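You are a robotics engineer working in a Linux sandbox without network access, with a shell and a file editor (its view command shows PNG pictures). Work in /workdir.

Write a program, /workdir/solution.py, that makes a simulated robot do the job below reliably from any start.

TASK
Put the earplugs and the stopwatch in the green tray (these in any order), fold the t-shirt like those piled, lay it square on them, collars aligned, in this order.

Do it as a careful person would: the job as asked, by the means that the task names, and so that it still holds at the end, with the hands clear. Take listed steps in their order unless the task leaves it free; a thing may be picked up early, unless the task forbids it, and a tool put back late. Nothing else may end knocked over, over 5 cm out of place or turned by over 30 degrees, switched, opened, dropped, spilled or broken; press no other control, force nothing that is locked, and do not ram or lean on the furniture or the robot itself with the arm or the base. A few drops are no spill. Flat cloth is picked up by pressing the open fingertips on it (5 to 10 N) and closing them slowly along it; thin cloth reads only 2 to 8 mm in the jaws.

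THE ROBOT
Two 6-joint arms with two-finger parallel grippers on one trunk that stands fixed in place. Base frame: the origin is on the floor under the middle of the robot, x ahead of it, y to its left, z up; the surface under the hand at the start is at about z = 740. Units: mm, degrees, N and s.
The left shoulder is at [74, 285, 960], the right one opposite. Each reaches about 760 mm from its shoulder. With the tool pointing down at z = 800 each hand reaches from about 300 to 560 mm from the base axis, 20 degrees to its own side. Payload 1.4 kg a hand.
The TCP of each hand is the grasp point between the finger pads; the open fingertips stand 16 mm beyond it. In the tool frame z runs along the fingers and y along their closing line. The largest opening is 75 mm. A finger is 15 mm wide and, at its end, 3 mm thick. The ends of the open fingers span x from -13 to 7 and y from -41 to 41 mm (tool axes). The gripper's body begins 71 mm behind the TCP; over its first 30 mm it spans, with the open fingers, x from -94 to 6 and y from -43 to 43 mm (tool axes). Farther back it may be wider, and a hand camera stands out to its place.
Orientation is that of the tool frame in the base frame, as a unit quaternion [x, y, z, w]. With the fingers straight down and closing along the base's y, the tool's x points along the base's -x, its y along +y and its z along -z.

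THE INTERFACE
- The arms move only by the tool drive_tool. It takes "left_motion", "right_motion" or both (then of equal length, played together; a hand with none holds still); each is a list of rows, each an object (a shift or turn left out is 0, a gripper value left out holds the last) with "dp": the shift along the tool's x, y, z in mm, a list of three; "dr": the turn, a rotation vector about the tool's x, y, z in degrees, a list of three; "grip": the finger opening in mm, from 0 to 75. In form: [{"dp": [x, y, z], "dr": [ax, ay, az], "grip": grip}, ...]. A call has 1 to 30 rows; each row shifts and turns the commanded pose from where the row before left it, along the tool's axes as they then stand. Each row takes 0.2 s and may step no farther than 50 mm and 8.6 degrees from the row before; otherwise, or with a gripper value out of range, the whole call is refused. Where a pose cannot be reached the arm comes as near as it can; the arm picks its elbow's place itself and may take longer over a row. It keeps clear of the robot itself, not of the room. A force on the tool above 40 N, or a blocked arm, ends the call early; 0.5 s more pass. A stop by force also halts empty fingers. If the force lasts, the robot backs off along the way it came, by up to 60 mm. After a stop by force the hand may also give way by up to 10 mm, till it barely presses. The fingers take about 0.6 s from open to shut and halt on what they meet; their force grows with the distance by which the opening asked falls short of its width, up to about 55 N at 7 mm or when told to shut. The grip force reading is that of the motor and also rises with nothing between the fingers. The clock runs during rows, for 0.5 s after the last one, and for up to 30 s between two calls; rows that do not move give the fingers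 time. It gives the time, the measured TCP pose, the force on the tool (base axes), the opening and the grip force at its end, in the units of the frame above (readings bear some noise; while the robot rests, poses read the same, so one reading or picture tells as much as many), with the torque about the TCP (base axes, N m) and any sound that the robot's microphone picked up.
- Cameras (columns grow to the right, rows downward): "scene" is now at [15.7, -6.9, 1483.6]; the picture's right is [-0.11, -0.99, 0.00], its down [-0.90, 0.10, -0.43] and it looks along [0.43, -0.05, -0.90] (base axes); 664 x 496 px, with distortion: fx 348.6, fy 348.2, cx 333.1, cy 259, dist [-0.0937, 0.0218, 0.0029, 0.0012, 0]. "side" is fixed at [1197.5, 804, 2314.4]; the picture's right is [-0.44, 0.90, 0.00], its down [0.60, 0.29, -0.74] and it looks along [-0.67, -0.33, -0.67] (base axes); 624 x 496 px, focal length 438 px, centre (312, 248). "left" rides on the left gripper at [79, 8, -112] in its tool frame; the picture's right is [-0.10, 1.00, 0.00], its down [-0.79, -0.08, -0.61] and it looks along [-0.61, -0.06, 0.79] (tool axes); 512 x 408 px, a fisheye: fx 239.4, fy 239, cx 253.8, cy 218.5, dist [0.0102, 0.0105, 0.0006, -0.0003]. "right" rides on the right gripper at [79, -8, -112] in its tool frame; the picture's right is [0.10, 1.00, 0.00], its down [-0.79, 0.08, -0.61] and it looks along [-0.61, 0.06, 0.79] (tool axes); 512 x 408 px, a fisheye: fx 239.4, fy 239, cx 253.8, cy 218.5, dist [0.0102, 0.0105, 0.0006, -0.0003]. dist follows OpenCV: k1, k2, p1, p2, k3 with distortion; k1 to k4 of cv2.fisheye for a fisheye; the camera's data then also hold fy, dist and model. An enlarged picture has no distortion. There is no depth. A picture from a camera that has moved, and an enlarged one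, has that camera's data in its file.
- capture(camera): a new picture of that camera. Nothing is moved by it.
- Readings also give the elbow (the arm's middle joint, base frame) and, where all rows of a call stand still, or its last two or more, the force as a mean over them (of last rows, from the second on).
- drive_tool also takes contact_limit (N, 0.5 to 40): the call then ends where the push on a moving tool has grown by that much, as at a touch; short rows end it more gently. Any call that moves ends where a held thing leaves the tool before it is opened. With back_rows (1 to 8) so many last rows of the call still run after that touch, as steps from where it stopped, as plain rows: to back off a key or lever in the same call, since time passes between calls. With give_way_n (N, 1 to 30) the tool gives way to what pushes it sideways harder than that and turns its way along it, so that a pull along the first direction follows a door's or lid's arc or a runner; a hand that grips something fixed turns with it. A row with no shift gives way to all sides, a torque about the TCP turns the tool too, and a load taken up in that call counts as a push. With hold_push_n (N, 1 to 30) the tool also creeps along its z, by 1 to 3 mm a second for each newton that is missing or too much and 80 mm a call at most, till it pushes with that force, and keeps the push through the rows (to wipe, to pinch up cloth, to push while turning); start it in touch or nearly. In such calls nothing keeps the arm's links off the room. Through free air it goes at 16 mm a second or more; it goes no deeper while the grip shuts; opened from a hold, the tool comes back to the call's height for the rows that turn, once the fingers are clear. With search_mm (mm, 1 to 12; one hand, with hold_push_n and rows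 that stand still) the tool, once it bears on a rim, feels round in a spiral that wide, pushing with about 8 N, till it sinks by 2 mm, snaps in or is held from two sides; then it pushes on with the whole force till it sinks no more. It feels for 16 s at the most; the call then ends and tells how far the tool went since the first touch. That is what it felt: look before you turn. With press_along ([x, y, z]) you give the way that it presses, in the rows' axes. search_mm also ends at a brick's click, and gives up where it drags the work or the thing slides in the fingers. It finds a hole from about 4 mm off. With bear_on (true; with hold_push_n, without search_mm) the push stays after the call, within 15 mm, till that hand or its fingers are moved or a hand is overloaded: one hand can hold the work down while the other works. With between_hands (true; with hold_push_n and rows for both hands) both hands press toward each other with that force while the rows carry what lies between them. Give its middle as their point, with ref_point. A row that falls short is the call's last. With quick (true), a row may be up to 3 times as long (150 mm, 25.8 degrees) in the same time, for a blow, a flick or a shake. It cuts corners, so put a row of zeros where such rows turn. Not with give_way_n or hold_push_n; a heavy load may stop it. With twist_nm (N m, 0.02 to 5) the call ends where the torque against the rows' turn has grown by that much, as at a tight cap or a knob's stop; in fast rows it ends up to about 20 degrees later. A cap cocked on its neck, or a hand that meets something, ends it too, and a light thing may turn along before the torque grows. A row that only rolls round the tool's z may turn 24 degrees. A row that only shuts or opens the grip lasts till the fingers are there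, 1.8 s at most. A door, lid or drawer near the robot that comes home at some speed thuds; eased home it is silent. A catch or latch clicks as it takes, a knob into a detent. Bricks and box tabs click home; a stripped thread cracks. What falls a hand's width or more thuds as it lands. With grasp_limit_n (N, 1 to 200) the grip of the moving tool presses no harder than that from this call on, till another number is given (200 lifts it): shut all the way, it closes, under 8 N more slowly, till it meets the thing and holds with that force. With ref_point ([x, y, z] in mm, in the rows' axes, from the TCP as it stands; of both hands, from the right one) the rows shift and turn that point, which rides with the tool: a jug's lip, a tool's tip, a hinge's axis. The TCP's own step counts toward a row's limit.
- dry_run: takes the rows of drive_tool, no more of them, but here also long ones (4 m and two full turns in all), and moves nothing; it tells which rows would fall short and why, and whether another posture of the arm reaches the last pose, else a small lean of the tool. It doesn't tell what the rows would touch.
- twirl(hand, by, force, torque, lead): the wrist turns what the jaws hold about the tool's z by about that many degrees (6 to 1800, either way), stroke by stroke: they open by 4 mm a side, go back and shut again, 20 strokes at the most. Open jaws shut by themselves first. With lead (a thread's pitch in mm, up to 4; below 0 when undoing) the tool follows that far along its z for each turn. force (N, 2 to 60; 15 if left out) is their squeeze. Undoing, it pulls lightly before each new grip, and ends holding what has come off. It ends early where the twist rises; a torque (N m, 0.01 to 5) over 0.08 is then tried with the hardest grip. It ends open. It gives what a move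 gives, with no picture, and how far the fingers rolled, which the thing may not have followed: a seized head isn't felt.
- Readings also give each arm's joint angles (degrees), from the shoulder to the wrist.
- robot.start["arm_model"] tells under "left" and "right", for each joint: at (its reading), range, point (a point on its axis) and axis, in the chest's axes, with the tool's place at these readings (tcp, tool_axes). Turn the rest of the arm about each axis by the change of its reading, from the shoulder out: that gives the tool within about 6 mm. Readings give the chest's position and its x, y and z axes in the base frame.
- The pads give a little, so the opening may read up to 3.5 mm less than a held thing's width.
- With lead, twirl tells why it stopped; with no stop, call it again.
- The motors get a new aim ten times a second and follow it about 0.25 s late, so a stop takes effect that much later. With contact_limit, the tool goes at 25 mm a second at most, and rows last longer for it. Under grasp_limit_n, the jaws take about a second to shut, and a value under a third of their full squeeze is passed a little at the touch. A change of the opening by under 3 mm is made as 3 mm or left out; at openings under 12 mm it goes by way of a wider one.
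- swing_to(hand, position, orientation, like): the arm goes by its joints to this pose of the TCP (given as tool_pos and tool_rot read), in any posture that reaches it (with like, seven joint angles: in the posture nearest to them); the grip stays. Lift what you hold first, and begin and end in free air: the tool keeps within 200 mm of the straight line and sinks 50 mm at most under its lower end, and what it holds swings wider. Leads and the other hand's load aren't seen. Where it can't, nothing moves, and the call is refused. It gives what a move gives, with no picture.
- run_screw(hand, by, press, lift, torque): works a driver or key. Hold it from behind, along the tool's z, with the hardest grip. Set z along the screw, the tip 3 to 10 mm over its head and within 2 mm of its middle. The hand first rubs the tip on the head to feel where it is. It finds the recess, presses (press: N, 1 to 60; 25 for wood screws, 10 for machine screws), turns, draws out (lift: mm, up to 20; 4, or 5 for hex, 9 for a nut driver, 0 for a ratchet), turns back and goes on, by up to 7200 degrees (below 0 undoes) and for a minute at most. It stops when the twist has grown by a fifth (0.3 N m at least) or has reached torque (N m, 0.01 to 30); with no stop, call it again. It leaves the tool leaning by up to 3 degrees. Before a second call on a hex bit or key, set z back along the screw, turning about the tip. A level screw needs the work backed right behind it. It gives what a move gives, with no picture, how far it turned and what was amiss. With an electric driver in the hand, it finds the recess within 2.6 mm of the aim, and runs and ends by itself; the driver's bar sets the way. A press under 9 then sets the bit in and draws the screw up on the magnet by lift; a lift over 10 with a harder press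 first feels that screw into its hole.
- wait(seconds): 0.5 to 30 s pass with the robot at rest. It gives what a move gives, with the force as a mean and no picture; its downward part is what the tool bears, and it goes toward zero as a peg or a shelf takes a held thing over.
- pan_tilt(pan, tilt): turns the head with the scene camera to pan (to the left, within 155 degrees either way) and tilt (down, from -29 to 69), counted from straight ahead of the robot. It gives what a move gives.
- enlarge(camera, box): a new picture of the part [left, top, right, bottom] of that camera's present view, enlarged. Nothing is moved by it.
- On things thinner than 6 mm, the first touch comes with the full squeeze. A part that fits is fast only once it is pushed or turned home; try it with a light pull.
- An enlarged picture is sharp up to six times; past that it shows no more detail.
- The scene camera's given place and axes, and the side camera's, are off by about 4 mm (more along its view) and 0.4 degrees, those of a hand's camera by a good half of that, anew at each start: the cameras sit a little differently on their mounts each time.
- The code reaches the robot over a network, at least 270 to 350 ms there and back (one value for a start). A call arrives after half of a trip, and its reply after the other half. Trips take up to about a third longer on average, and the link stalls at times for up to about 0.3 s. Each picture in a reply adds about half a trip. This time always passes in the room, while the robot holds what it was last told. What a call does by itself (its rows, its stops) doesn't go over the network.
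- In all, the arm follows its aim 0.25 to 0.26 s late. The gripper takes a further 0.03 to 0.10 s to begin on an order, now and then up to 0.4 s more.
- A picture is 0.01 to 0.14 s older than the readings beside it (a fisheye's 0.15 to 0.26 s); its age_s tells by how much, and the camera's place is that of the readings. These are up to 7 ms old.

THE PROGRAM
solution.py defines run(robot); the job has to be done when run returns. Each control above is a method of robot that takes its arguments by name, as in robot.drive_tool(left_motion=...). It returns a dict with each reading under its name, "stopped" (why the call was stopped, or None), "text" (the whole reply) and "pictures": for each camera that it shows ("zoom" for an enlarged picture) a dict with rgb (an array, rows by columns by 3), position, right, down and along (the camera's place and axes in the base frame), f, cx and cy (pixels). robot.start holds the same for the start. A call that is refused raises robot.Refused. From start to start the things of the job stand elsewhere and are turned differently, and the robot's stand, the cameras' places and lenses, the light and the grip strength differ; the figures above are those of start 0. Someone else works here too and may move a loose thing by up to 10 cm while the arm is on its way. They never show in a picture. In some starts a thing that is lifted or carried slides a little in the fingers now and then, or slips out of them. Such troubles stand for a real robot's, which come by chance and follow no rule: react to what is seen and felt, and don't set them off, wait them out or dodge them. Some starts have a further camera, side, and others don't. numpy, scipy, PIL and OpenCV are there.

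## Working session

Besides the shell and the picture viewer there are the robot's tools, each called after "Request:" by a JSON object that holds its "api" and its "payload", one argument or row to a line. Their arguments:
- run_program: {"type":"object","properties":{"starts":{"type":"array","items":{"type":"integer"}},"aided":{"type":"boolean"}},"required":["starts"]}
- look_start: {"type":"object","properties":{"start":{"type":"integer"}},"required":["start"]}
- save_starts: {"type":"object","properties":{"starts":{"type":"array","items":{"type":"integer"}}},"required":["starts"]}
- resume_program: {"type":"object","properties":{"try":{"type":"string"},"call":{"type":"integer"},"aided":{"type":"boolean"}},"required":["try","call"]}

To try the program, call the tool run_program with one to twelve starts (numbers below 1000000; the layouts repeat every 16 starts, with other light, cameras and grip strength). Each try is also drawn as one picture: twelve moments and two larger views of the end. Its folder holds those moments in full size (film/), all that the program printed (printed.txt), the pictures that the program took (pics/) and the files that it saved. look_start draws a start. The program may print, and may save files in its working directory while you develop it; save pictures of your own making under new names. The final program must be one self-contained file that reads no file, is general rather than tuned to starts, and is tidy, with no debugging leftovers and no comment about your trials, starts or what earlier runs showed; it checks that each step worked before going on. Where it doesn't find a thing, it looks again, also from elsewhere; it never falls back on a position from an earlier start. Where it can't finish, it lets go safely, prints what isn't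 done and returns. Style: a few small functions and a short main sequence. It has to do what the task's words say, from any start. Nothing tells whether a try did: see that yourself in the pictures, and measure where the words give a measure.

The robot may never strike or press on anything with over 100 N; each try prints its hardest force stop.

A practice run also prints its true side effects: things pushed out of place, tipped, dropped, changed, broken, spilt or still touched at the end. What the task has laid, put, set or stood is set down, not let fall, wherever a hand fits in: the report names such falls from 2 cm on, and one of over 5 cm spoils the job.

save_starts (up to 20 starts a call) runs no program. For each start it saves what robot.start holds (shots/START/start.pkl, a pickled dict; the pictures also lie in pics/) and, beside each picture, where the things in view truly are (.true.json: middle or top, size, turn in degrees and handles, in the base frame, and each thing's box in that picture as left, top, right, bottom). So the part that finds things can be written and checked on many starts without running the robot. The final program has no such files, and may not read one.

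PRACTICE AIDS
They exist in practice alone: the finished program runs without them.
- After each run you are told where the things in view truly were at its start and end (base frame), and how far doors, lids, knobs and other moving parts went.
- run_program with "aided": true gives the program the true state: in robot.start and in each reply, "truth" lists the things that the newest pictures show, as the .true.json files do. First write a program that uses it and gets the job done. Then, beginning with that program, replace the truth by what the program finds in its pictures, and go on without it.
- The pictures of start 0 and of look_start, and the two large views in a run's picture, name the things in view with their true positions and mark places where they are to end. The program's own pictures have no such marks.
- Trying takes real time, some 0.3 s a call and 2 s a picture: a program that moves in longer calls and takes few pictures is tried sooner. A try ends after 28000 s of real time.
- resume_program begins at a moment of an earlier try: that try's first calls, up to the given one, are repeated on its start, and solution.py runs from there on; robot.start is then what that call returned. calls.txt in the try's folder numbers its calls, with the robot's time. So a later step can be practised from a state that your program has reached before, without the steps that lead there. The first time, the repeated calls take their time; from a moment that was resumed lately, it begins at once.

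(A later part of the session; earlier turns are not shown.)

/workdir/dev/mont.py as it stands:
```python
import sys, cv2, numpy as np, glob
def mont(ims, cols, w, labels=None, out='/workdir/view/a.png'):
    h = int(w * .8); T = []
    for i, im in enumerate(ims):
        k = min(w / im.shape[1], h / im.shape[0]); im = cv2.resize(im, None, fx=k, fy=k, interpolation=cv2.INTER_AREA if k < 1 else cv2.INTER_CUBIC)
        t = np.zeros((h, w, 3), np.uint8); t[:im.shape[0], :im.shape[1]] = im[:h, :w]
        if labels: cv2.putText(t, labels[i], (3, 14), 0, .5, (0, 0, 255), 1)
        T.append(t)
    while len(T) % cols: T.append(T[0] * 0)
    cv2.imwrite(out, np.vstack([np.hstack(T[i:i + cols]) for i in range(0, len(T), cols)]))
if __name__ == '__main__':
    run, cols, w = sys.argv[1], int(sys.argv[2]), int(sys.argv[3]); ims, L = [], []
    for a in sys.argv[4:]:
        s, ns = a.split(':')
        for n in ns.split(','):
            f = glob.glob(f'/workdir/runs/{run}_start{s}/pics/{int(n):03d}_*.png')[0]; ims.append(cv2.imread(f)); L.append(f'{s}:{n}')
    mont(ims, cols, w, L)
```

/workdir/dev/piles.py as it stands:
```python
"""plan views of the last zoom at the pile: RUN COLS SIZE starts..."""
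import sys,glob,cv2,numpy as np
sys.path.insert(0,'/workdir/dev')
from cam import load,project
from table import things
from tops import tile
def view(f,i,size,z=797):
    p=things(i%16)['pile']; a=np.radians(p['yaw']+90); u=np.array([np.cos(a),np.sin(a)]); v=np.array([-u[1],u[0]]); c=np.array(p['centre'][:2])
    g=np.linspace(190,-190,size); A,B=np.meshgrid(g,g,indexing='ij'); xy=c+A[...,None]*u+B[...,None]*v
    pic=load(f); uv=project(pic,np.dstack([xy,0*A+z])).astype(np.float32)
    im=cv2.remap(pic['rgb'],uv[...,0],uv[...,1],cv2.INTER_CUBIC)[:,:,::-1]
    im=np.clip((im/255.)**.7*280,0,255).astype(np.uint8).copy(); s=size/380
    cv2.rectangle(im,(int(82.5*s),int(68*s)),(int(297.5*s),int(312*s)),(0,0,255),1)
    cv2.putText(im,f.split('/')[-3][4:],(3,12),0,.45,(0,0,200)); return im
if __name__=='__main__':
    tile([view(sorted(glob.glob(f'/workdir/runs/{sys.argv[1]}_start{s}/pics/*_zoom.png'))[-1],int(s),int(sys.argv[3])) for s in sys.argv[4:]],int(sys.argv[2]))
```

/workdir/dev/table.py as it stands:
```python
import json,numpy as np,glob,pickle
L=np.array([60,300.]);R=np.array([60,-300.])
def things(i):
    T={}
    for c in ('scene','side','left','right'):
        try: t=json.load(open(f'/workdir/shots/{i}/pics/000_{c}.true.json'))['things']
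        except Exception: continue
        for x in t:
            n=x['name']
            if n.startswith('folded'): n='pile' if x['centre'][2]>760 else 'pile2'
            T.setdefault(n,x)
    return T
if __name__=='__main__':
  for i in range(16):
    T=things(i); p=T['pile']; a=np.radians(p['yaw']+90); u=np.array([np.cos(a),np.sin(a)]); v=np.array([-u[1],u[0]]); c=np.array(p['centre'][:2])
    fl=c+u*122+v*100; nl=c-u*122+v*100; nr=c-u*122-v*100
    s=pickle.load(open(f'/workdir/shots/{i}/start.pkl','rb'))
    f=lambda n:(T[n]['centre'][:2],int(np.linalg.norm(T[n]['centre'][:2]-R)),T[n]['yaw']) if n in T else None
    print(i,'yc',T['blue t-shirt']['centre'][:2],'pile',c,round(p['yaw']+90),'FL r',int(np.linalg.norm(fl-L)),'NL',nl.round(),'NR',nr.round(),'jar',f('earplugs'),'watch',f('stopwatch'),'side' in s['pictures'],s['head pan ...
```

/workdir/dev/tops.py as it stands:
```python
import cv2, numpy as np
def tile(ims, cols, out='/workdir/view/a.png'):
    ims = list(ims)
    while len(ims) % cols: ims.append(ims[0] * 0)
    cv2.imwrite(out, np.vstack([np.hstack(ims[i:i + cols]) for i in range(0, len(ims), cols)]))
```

Request:
{"api": "run_program", "payload": {
  "starts": [122,123,124,125,126,127,128,129,130,131,132,133]
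}}

```text
start 122: the program ran to its end; ended at 402 s after 184 calls; force stops 1, the hardest at 40 N; side effects: none; picture: runs/039_start122/film.png
truly, at the start (base frame, mm): earplugs middle [759.0, -222.0, 762.0], turned 80.0 degrees; odds tray top [505.0, 470.0, 744.0], turned 0.0 degrees; stopwatch middle [518.0, -434.0, 750.0], turned -42.0 degrees; blue t-shirt middle [444.0, 80.0, 742.0], its own corners (two of the hem, then the upper outer ends) [[191.0, -111.0, 742.0], [178.0, 253.0, 742.0], [561.0, 359.0, 743.0], [580.0, -190.0, 743.0]], the middle of its top edge [668.0, 88.0, 742.0], 100% lying open; folded blue t-shirt middle [302.0, -283.0, 771.0], turned -91.0 degrees; folded blue t-shirt middle [311.0, -292.0, 750.0], turned -93.0 degrees; green tray middle [505.0, 470.0, 757.0], turned 0.0 degrees
truly, at the end (base frame, mm): earplugs middle [464.0, 469.0, 766.0], turned 142.0 degrees; odds tray top [505.0, 470.0, 744.0], turned 0.0 degrees; stopwatch middle [541.0, 471.0, 754.0], turned -91.0 degrees; blue t-shirt middle [295.0, -286.0, 795.0], its own corners (two of the hem, then the upper outer ends) [[407.0, -246.0, 793.0], [396.0, -329.0, 787.0], [332.0, -265.0, 807.0], [311.0, -277.0, 794.0]], the middle of its top edge [405.0, -288.0, 788.0], 26% lying open; plug-on coil middle [162.0, -860.0, 753.0], turned -90.0 degrees; green tray middle [505.0, 470.0, 757.0], turned 0.0 degrees; plug-on coil middle [162.0, -915.0, 753.0], turned -82.0 degrees; folded blue t-shirt middle [302.0, -282.0, 771.0], turned -90.0 degrees; folded blue t-shirt middle [311.0, -290.0, 750.0], turned -93.0 degrees; plug-on coil middle [162.0, -973.0, 753.0], turned -96.0 degrees

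start 123: the program ran to its end; ended at 374 s after 177 calls; force stops 0; side effects: none; picture: runs/039_start123/film.png
truly, at the start (base frame, mm): earplugs middle [555.0, -331.0, 762.0], turned -1.0 degrees; odds tray top [555.0, 470.0, 744.0], turned 0.0 degrees; stopwatch middle [561.0, -462.0, 750.0], turned 17.0 degrees; blue t-shirt middle [494.0, 80.0, 742.0], its own corners (two of the hem, then the upper outer ends) [[241.0, -111.0, 742.0], [228.0, 253.0, 742.0], [611.0, 359.0, 743.0], [630.0, -190.0, 743.0]], the middle of its top edge [718.0, 88.0, 742.0], 100% lying open; folded blue t-shirt middle [347.0, -315.0, 771.0], turned -96.0 degrees; folded blue t-shirt middle [356.0, -328.0, 750.0], turned -98.0 degrees
truly, at the end (base frame, mm): earplugs middle [514.0, 470.0, 766.0], turned 2.0 degrees; odds tray top [555.0, 470.0, 744.0], turned 0.0 degrees; stopwatch middle [581.0, 469.0, 754.0], turned 91.0 degrees; blue t-shirt middle [347.0, -325.0, 795.0], its own corners (two of the hem, then the upper outer ends) [[456.0, -252.0, 786.0], [425.0, -424.0, 786.0], [395.0, -289.0, 797.0], [365.0, -320.0, 790.0]], the middle of its top edge [460.0, -334.0, 786.0], 27% lying open; plug-on coil middle [212.0, -860.0, 753.0], turned -90.0 degrees; plug-on coil middle [212.0, -915.0, 753.0], turned -82.0 degrees; green tray middle [555.0, 470.0, 757.0], turned 0.0 degrees; folded blue t-shirt middle [347.0, -314.0, 771.0], turned -96.0 degrees; folded blue t-shirt middle [356.0, -328.0, 750.0], turned -98.0 degrees; plug-on coil middle [212.0, -973.0, 753.0], turned -96.0 degrees; plug-on coil middle [212.0, -1028.0, 753.0], turned -86.0 degrees

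start 124: the program ran to its end; ended at 353 s after 168 calls; force stops 0; side effects: none; picture: runs/039_start124/film.png
truly, at the start (base frame, mm): earplugs middle [708.0, -354.0, 762.0], turned -62.0 degrees; odds tray top [505.0, 370.0, 744.0], turned 0.0 degrees; stopwatch middle [534.0, -364.0, 750.0], turned -90.0 degrees; blue t-shirt middle [444.0, -20.0, 742.0], its own corners (two of the hem, then the upper outer ends) [[191.0, -211.0, 742.0], [178.0, 153.0, 742.0], [561.0, 259.0, 743.0], [580.0, -290.0, 743.0]], the middle of its top edge [668.0, -12.0, 742.0], 100% lying open; folded blue t-shirt middle [297.0, -413.0, 771.0], turned -94.0 degrees; folded blue t-shirt middle [306.0, -425.0, 750.0], turned -96.0 degrees; green tray middle [505.0, 370.0, 757.0], turned 0.0 degrees
truly, at the end (base frame, mm): earplugs middle [468.0, 377.0, 766.0], turned 32.0 degrees; odds tray top [505.0, 370.0, 744.0], turned 0.0 degrees; stopwatch middle [543.0, 373.0, 754.0], turned -90.0 degrees; blue t-shirt middle [296.0, -413.0, 794.0], its own corners (two of the hem, then the upper outer ends) [[410.0, -375.0, 787.0], [400.0, -496.0, 788.0], [329.0, -385.0, 802.0], [310.0, -408.0, 789.0]], the middle of its top edge [409.0, -422.0, 789.0], 27% lying open; folded blue t-shirt middle [298.0, -412.0, 771.0], turned -93.0 degrees; folded blue t-shirt middle [306.0, -423.0, 750.0], turned -95.0 degrees; green tray middle [505.0, 370.0, 757.0], turned 0.0 degrees; plug-on coil middle [162.0, -960.0, 753.0], turned -90.0 degrees

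start 125: the program ran to its end; ended at 367 s after 168 calls; force stops 0; side effects: none; picture: runs/039_start125/film.png
truly, at the start (base frame, mm): earplugs middle [772.0, -371.0, 762.0], turned 26.0 degrees; odds tray top [505.0, 320.0, 744.0], turned 0.0 degrees; stopwatch middle [550.0, -468.0, 750.0], turned -4.0 degrees; blue t-shirt middle [444.0, -70.0, 742.0], its own corners (two of the hem, then the upper outer ends) [[191.0, -261.0, 742.0], [178.0, 103.0, 742.0], [561.0, 209.0, 743.0], [580.0, -340.0, 743.0]], the middle of its top edge [668.0, -62.0, 742.0], 100% lying open; folded blue t-shirt middle [327.0, -453.0, 771.0], turned -91.0 degrees; folded blue t-shirt middle [336.0, -462.0, 750.0], turned -94.0 degrees; green tray middle [505.0, 320.0, 757.0], turned 0.0 degrees
truly, at the end (base frame, mm): earplugs middle [463.0, 322.0, 766.0], turned 131.0 degrees; odds tray top [505.0, 320.0, 744.0], turned 0.0 degrees; stopwatch middle [532.0, 325.0, 754.0], turned -90.0 degrees; blue t-shirt middle [322.0, -440.0, 794.0], its own corners (two of the hem, then the upper outer ends) [[430.0, -376.0, 787.0], [420.0, -537.0, 789.0], [359.0, -412.0, 799.0], [311.0, -416.0, 794.0]], the middle of its top edge [445.0, -446.0, 782.0], 29% lying open; folded blue t-shirt middle [328.0, -451.0, 771.0], turned -90.0 degrees; folded blue t-shirt middle [337.0, -460.0, 750.0], turned -93.0 degrees; green tray middle [505.0, 320.0, 757.0], turned 0.0 degrees; plug-on coil middle [162.0, -1010.0, 753.0], turned -90.0 degrees

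start 126: the program ran to its end; ended at 364 s after 169 calls; force stops 0; side effects: none; picture: runs/039_start126/film.png
truly, at the start (base frame, mm): earplugs middle [535.0, -560.0, 762.0], turned 6.0 degrees; odds tray top [505.0, 320.0, 744.0], turned 0.0 degrees; stopwatch middle [537.0, -395.0, 750.0], turned -138.0 degrees; blue t-shirt middle [444.0, -70.0, 742.0], its own corners (two of the hem, then the upper outer ends) [[191.0, -261.0, 742.0], [178.0, 103.0, 742.0], [561.0, 209.0, 743.0], [580.0, -340.0, 743.0]], the middle of its top edge [668.0, -62.0, 742.0], 100% lying open; folded blue t-shirt middle [300.0, -392.0, 771.0], turned -90.0 degrees; folded blue t-shirt middle [309.0, -401.0, 750.0], turned -93.0 degrees; green tray middle [505.0, 320.0, 757.0], turned 0.0 degrees
truly, at the end (base frame, mm): earplugs middle [459.0, 318.0, 766.0], turned 139.0 degrees; odds tray top [505.0, 320.0, 744.0], turned 0.0 degrees; stopwatch middle [535.0, 320.0, 754.0], turned 93.0 degrees; blue t-shirt middle [301.0, -380.0, 794.0], its own corners (two of the hem, then the upper outer ends) [[394.0, -284.0, 786.0], [401.0, -457.0, 788.0], [344.0, -368.0, 794.0], [352.0, -383.0, 786.0]], the middle of its top edge [422.0, -393.0, 779.0], 29% lying open; folded blue t-shirt middle [300.0, -391.0, 771.0], turned -90.0 degrees; folded blue t-shirt middle [310.0, -399.0, 750.0], turned -92.0 degrees; green tray middle [505.0, 320.0, 757.0], turned 0.0 degrees

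start 127: the program ran to its end; ended at 364 s after 166 calls; force stops 0; side effects: none; picture: runs/039_start127/film.png
truly, at the start (base frame, mm): earplugs middle [689.0, -348.0, 762.0], turned 107.0 degrees; odds tray top [505.0, 470.0, 744.0], turned 0.0 degrees; stopwatch middle [464.0, -489.0, 750.0], turned 71.0 degrees; blue t-shirt middle [444.0, 80.0, 742.0], its own corners (two of the hem, then the upper outer ends) [[191.0, -111.0, 742.0], [178.0, 253.0, 742.0], [561.0, 359.0, 743.0], [580.0, -190.0, 743.0]], the middle of its top edge [668.0, 88.0, 742.0], 100% lying open; folded blue t-shirt middle [335.0, -284.0, 771.0], turned -107.0 degrees; folded blue t-shirt middle [341.0, -295.0, 750.0], turned -110.0 degrees; green tray middle [505.0, 470.0, 757.0], turned 0.0 degrees
truly, at the end (base frame, mm): earplugs middle [466.0, 471.0, 766.0], turned -179.0 degrees; odds tray top [505.0, 470.0, 744.0], turned 0.0 degrees; stopwatch middle [537.0, 472.0, 754.0], turned 92.0 degrees; blue t-shirt middle [326.0, -282.0, 795.0], its own corners (two of the hem, then the upper outer ends) [[455.0, -245.0, 788.0], [398.0, -404.0, 788.0], [352.0, -259.0, 800.0], [349.0, -291.0, 786.0]], the middle of its top edge [429.0, -320.0, 788.0], 27% lying open; plug-on coil middle [162.0, -860.0, 753.0], turned -90.0 degrees; green tray middle [505.0, 470.0, 757.0], turned 0.0 degrees; plug-on coil middle [162.0, -915.0, 753.0], turned -82.0 degrees; folded blue t-shirt middle [335.0, -284.0, 771.0], turned -107.0 degrees; folded blue t-shirt middle [341.0, -295.0, 750.0], turned -110.0 degrees; plug-on coil middle [162.0, -973.0, 753.0], turned -96.0 degrees

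start 128: the program ran to its end; ended at 355 s after 165 calls; force stops 0; side effects: none; picture: runs/039_start128/film.png
truly, at the start (base frame, mm): earplugs middle [576.0, -532.0, 762.0], turned -110.0 degrees; odds tray top [505.0, 320.0, 744.0], turned 0.0 degrees; stopwatch middle [500.0, -392.0, 750.0], turned 13.0 degrees; blue t-shirt middle [444.0, -70.0, 742.0], its own corners (two of the hem, then the upper outer ends) [[191.0, -261.0, 742.0], [178.0, 103.0, 742.0], [561.0, 209.0, 743.0], [580.0, -340.0, 743.0]], the middle of its top edge [668.0, -62.0, 742.0], 100% lying open; folded blue t-shirt middle [303.0, -453.0, 771.0], turned -89.0 degrees; folded blue t-shirt middle [312.0, -460.0, 750.0], turned -91.0 degrees; green tray middle [505.0, 320.0, 757.0], turned 0.0 degrees
truly, at the end (base frame, mm): earplugs middle [458.0, 319.0, 766.0], turned 16.0 degrees; odds tray top [505.0, 320.0, 744.0], turned 0.0 degrees; stopwatch middle [534.0, 322.0, 754.0], turned -85.0 degrees; blue t-shirt middle [307.0, -445.0, 795.0], its own corners (two of the hem, then the upper outer ends) [[407.0, -357.0, 788.0], [406.0, -536.0, 788.0], [348.0, -415.0, 802.0], [312.0, -413.0, 790.0]], the middle of its top edge [421.0, -443.0, 790.0], 27% lying open; folded blue t-shirt middle [304.0, -446.0, 771.0], turned -84.0 degrees; folded blue t-shirt middle [317.0, -449.0, 750.0], turned -87.0 degrees; green tray middle [505.0, 320.0, 757.0], turned 0.0 degrees; plug-on coil middle [162.0, -1010.0, 753.0], turned -90.0 degrees

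start 129: the program ran to its end; ended at 363 s after 166 calls; force stops 0; side effects: none; picture: runs/039_start129/film.png
truly, at the start (base frame, mm): earplugs middle [564.0, -327.0, 762.0], turned 26.0 degrees; odds tray top [505.0, 470.0, 744.0], turned 0.0 degrees; stopwatch middle [549.0, -232.0, 750.0], turned 89.0 degrees; blue t-shirt middle [444.0, 80.0, 742.0], its own corners (two of the hem, then the upper outer ends) [[191.0, -111.0, 742.0], [178.0, 253.0, 742.0], [561.0, 359.0, 743.0], [580.0, -190.0, 743.0]], the middle of its top edge [668.0, 88.0, 742.0], 100% lying open; folded blue t-shirt middle [321.0, -303.0, 771.0], turned -97.0 degrees; folded blue t-shirt middle [329.0, -318.0, 750.0], turned -99.0 degrees; plug-on coil middle [162.0, -860.0, 753.0], turned -90.0 degrees; green tray middle [505.0, 470.0, 757.0], turned 0.0 degrees
truly, at the end (base frame, mm): earplugs middle [455.0, 467.0, 766.0], turned 143.0 degrees; odds tray top [505.0, 470.0, 744.0], turned 0.0 degrees; stopwatch middle [529.0, 476.0, 754.0], turned 91.0 degrees; blue t-shirt middle [317.0, -299.0, 794.0], its own corners (two of the hem, then the upper outer ends) [[433.0, -242.0, 789.0], [396.0, -401.0, 790.0], [354.0, -287.0, 800.0], [356.0, -292.0, 786.0]], the middle of its top edge [434.0, -314.0, 783.0], 29% lying open; green tray middle [505.0, 470.0, 757.0], turned 0.0 degrees; plug-on coil middle [162.0, -860.0, 753.0], turned -90.0 degrees; folded blue t-shirt middle [322.0, -303.0, 771.0], turned -96.0 degrees; plug-on coil middle [162.0, -915.0, 753.0], turned -82.0 degrees; folded blue t-shirt middle [330.0, -317.0, 750.0], turned -99.0 degrees; plug-on coil middle [162.0, -973.0, 753.0], turned -96.0 degrees

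start 130: the program ran to its end; ended at 358 s after 166 calls; force stops 0; side effects: none; picture: runs/039_start130/film.png
truly, at the start (base frame, mm): earplugs middle [679.0, -493.0, 762.0], turned -138.0 degrees; odds tray top [505.0, 320.0, 744.0], turned 0.0 degrees; stopwatch middle [545.0, -482.0, 750.0], turned -63.0 degrees; blue t-shirt middle [444.0, -70.0, 742.0], its own corners (two of the hem, then the upper outer ends) [[191.0, -261.0, 742.0], [178.0, 103.0, 742.0], [561.0, 209.0, 743.0], [580.0, -340.0, 743.0]], the middle of its top edge [668.0, -62.0, 742.0], 100% lying open; folded blue t-shirt middle [316.0, -426.0, 771.0], turned -98.0 degrees; folded blue t-shirt middle [325.0, -442.0, 750.0], turned -101.0 degrees; green tray middle [505.0, 320.0, 757.0], turned 0.0 degrees
truly, at the end (base frame, mm): earplugs middle [466.0, 318.0, 766.0], turned -20.0 degrees; stopwatch middle [535.0, 320.0, 754.0], turned 91.0 degrees; blue t-shirt middle [314.0, -422.0, 795.0], its own corners (two of the hem, then the upper outer ends) [[428.0, -345.0, 786.0], [407.0, -519.0, 788.0], [355.0, -408.0, 792.0], [346.0, -446.0, 786.0]], the middle of its top edge [431.0, -448.0, 786.0], 28% lying open; folded blue t-shirt middle [317.0, -425.0, 771.0], turned -98.0 degrees; folded blue t-shirt middle [325.0, -441.0, 750.0], turned -101.0 degrees; green tray middle [505.0, 320.0, 757.0], turned 0.0 degrees; plug-on coil middle [162.0, -1010.0, 753.0], turned -90.0 degrees

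start 131: the program ran to its end; ended at 389 s after 187 calls; force stops 0; side effects: none; picture: runs/039_start131/film.png
truly, at the start (base frame, mm): earplugs middle [624.0, -451.0, 762.0], turned -145.0 degrees; odds tray top [505.0, 470.0, 744.0], turned 0.0 degrees; stopwatch middle [536.0, -267.0, 750.0], turned 127.0 degrees; blue t-shirt middle [444.0, 80.0, 742.0], its own corners (two of the hem, then the upper outer ends) [[191.0, -111.0, 742.0], [178.0, 253.0, 742.0], [561.0, 359.0, 743.0], [580.0, -190.0, 743.0]], the middle of its top edge [668.0, 88.0, 742.0], 100% lying open; folded blue t-shirt middle [308.0, -247.0, 771.0], turned -92.0 degrees; folded blue t-shirt middle [317.0, -258.0, 750.0], turned -95.0 degrees; green tray middle [505.0, 470.0, 757.0], turned 0.0 degrees
truly, at the end (base frame, mm): earplugs middle [458.0, 464.0, 766.0], turned -144.0 degrees; odds tray top [505.0, 470.0, 744.0], turned 0.0 degrees; stopwatch middle [533.0, 468.0, 754.0], turned 86.0 degrees; blue t-shirt middle [312.0, -251.0, 794.0], its own corners (two of the hem, then the upper outer ends) [[416.0, -177.0, 788.0], [402.0, -337.0, 787.0], [367.0, -230.0, 792.0], [362.0, -247.0, 786.0]], the middle of its top edge [430.0, -253.0, 782.0], 28% lying open; plug-on coil middle [162.0, -860.0, 753.0], turned -90.0 degrees; green tray middle [505.0, 470.0, 757.0], turned 0.0 degrees; plug-on coil middle [162.0, -915.0, 753.0], turned -82.0 degrees; plug-on coil middle [162.0, -973.0, 753.0], turned -96.0 degrees; folded blue t-shirt middle [308.0, -247.0, 771.0], turned -92.0 degrees; folded blue t-shirt middle [317.0, -257.0, 750.0], turned -95.0 degrees

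start 132: the program ran to its end; ended at 356 s after 166 calls; force stops 0; side effects: none; picture: runs/039_start132/film.png
truly, at the start (base frame, mm): earplugs middle [573.0, -492.0, 762.0], turned 88.0 degrees; odds tray top [505.0, 370.0, 744.0], turned 0.0 degrees; stopwatch middle [549.0, -407.0, 750.0], turned 6.0 degrees; blue t-shirt middle [444.0, -20.0, 742.0], its own corners (two of the hem, then the upper outer ends) [[191.0, -211.0, 742.0], [178.0, 153.0, 742.0], [561.0, 259.0, 743.0], [580.0, -290.0, 743.0]], the middle of its top edge [668.0, -12.0, 742.0], 100% lying open; folded blue t-shirt middle [306.0, -377.0, 771.0], turned -85.0 degrees; folded blue t-shirt middle [320.0, -381.0, 750.0], turned -87.0 degrees; plug-on coil middle [162.0, -960.0, 753.0], turned -90.0 degrees; green tray middle [505.0, 370.0, 757.0], turned 0.0 degrees
truly, at the end (base frame, mm): earplugs middle [461.0, 369.0, 766.0], turned -166.0 degrees; odds tray top [505.0, 370.0, 744.0], turned 0.0 degrees; stopwatch middle [539.0, 370.0, 754.0], turned 90.0 degrees; blue t-shirt middle [300.0, -381.0, 795.0], its own corners (two of the hem, then the upper outer ends) [[394.0, -309.0, 789.0], [391.0, -469.0, 790.0], [332.0, -348.0, 803.0], [299.0, -356.0, 786.0]], the middle of its top edge [421.0, -383.0, 783.0], 27% lying open; folded blue t-shirt middle [306.0, -377.0, 771.0], turned -85.0 degrees; folded blue t-shirt middle [320.0, -380.0, 750.0], turned -87.0 degrees; green tray middle [505.0, 370.0, 757.0], turned 0.0 degrees; plug-on coil middle [162.0, -960.0, 753.0], turned -90.0 degrees; plug-on coil middle [162.0, -1015.0, 753.0], turned -82.0 degrees

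start 133: the program ran to its end; ended at 426 s after 208 calls; force stops 0; side effects: none; picture: runs/039_start133/film.png
truly, at the start (base frame, mm): earplugs middle [577.0, -360.0, 762.0], turned -34.0 degrees; odds tray top [555.0, 370.0, 744.0], turned 0.0 degrees; stopwatch middle [571.0, -466.0, 750.0], turned -107.0 degrees; blue t-shirt middle [494.0, -20.0, 742.0], its own corners (two of the hem, then the upper outer ends) [[241.0, -211.0, 742.0], [228.0, 153.0, 742.0], [611.0, 259.0, 743.0], [630.0, -290.0, 743.0]], the middle of its top edge [718.0, -12.0, 742.0], 100% lying open; folded blue t-shirt middle [360.0, -378.0, 771.0], turned -95.0 degrees; folded blue t-shirt middle [369.0, -391.0, 750.0], turned -98.0 degrees
truly, at the end (base frame, mm): earplugs middle [519.0, 366.0, 766.0], turned 60.0 degrees; odds tray top [555.0, 370.0, 744.0], turned 0.0 degrees; stopwatch middle [587.0, 364.0, 754.0], turned -91.0 degrees; blue t-shirt middle [363.0, -373.0, 794.0], its own corners (two of the hem, then the upper outer ends) [[471.0, -307.0, 785.0], [443.0, -478.0, 790.0], [395.0, -335.0, 796.0], [378.0, -331.0, 787.0]], the middle of its top edge [474.0, -410.0, 784.0], 28% lying open; folded blue t-shirt middle [360.0, -378.0, 771.0], turned -95.0 degrees; folded blue t-shirt middle [369.0, -391.0, 750.0], turned -98.0 degrees; plug-on coil middle [212.0, -960.0, 753.0], turned -90.0 degrees; green tray middle [555.0, 370.0, 757.0], turned 0.0 degrees; plug-on coil middle [212.0, -1015.0, 753.0], turned -82.0 degrees
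```

```bash
cd /workdir/dev; python piles.py 039 4 380 122 123 124 125 126 127 128 129 130 131 132 133
```

```text
(no output)
```

View /workdir/view/a.png

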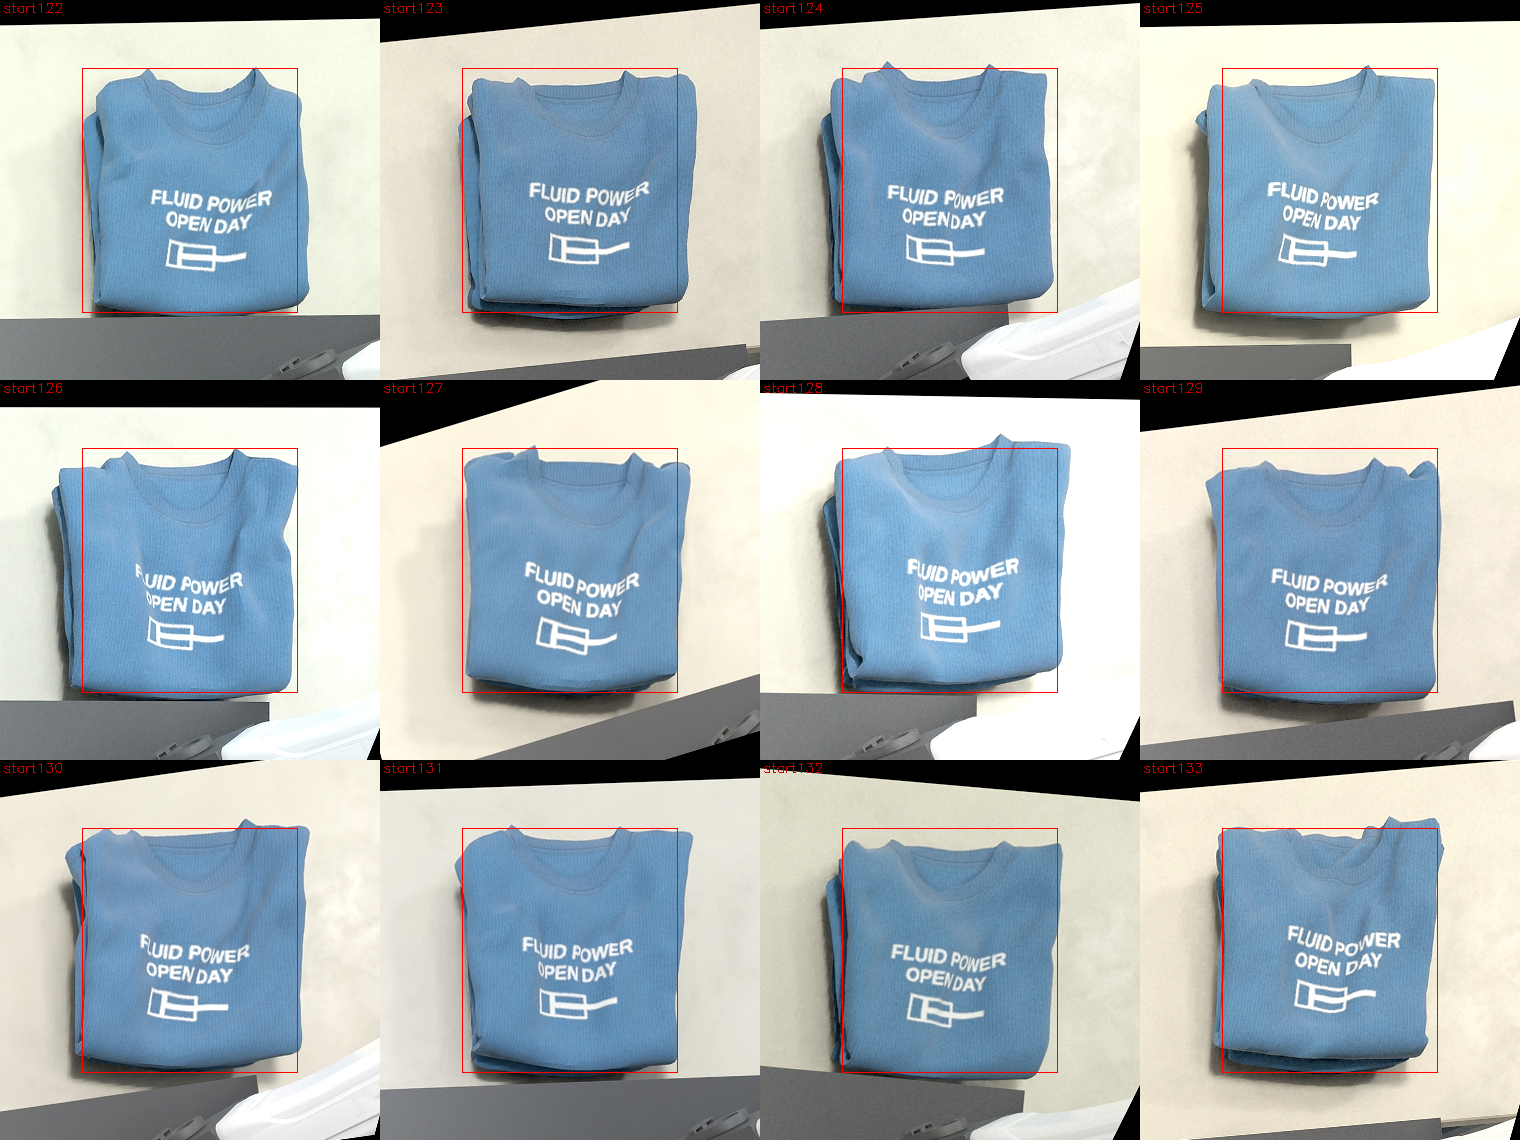

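```bash
cd /workdir/dev; grep -v "drive_tool$\|enlarge$\|capture$" ../runs/039_start122/calls.txt; ls ../runs/039_start122; for s in 122 131 133; do ls ../runs/039_start$s/pics | grep png | sed 's/.png//;s/_zoom/z/;s/_left/L/;s/_right/R/' | tr '\n' ' '; echo; done
```

```text
1 1.9 s swing_to
2 3.9 s swing_to
3 5.3 s pan_tilt
153 324.1 s swing_to
154 325.2 s swing_to
calls.txt
film
film.png
pics
printed.txt
solution.py
000L 000R 000_scene 000_side 005_scene 006z 007z 008z 009z 010z 011z 013z 014z 015z 016z 017z 020R 023R 041z 042z 043z 044z 046z 048L 051L 060L 070z 071z 072z 073z 074z 075z 077z 078z 079z 082R 084R 102z 103z 104z 105z 106z 109L 111L 117L 125z 126z 127z 128z 130z 132L 142z 144R 154z 156R 165z 168L 169R 179z 182z 189z 190z 192L 202z 203z 204z 207L 208R 221z 222z 
000L 000R 000_scene 000_side 004_scene 005z 006z 007z 008z 009z 010z 012z 013z 014z 015z 016z 019R 022R 040z 041z 042z 043z 044z 047L 050L 059L 069z 070z 071z 072z 073z 074z 075z 077z 078z 081R 083R 096z 097z 098z 099z 100z 101z 104R 106R 122z 123z 125z 126z 127z 129L 131L 137L 146z 147z 148z 149z 150z 152L 162z 164R 173z 176L 177R 184z 187z 192z 193z 195L 206z 207z 208z 210L 211R 224z 225z 
000L 000R 000_scene 000_side 004_scene 005z 006z 007z 008z 009z 010z 011z 013z 014z 015z 016z 019R 021R 039z 040z 041z 042z 043z 046L 048L 055L 064z 066z 067z 068z 069z 070z 071z 073z 074z 077R 079R 093z 094z 095z 096z 097z 098z 101R 103R 107R 109R 124z 125z 126z 127z 129z 131L 133L 140L 148z 149z 150z 151z 152z 155L 156R 171z 173L 182z 184R 194z 196L 197R 205z 208z 215z 216z 218L 228z 229z 230z 232L 233R 246z 247z 
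```

View /workdir/runs/039_start122/film.png

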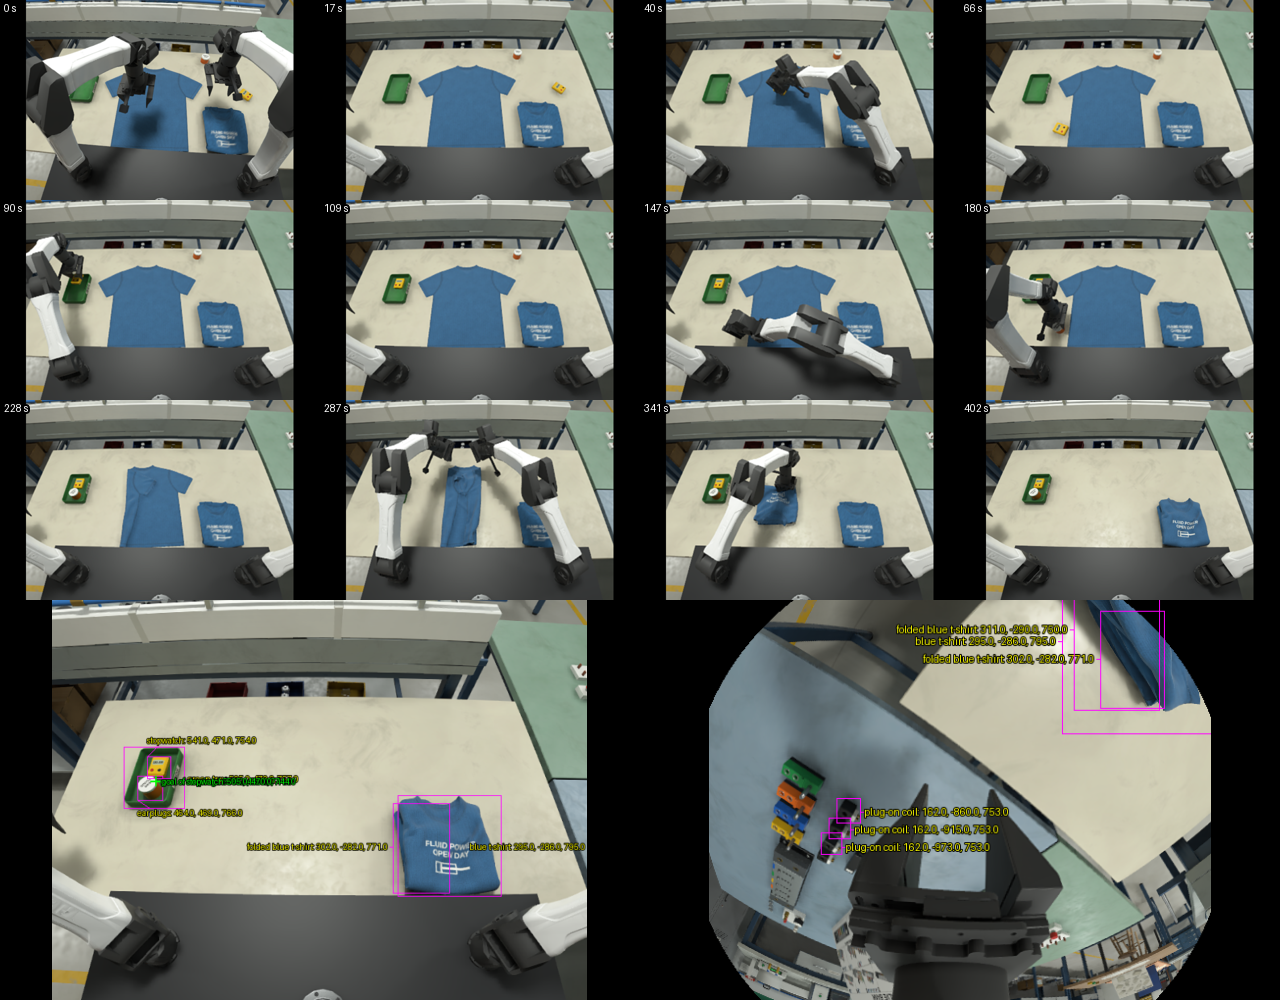

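```bash
cd /workdir/dev; python mont.py 039 4 400 131:81,83,99,104 133:77,79,96,101,103,107,109,155; sed -n '66,90p' ../runs/039_start131/calls.txt | tr '\n' ';'; echo; sed -n '62,92p' ../runs/039_start133/calls.txt | tr '\n' ';'
```

```text
66 113.2 s capture;67 115.8 s drive_tool;68 117.4 s drive_tool;69 121.2 s drive_tool;70 125.2 s drive_tool;71 127.8 s drive_tool;72 129.6 s drive_tool;73 133.6 s drive_tool;74 134.6 s swing_to;75 135.6 s swing_to;76 135.9 s enlarge;77 136.8 s enlarge;78 137.8 s enlarge;79 138.3 s enlarge;80 139.3 s enlarge;81 140.4 s enlarge;82 144.6 s drive_tool;83 144.9 s capture;84 147.3 s drive_tool;85 147.6 s capture;86 150.5 s drive_tool;87 151.9 s drive_tool;88 155.7 s drive_tool;89 163.3 s drive_tool;90 167.3 s drive_tool;
62 108.5 s drive_tool;63 108.8 s capture;64 111.0 s drive_tool;65 112.8 s drive_tool;66 114.6 s drive_tool;67 118.5 s drive_tool;68 121.3 s drive_tool;69 123.9 s drive_tool;70 125.6 s drive_tool;71 129.0 s drive_tool;72 130.1 s swing_to;73 131.1 s swing_to;74 131.4 s enlarge;75 132.4 s enlarge;76 133.4 s enlarge;77 134.0 s enlarge;78 134.9 s enlarge;79 135.8 s enlarge;80 139.4 s drive_tool;81 139.7 s capture;82 142.4 s drive_tool;83 142.8 s capture;84 145.1 s drive_tool;85 146.9 s drive_tool;86 147.2 s capture;87 149.9 s drive_tool;88 150.2 s capture;89 152.6 s drive_tool;90 154.2 s drive_tool;91 157.7 s drive_tool;92 165.1 s drive_tool;
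```

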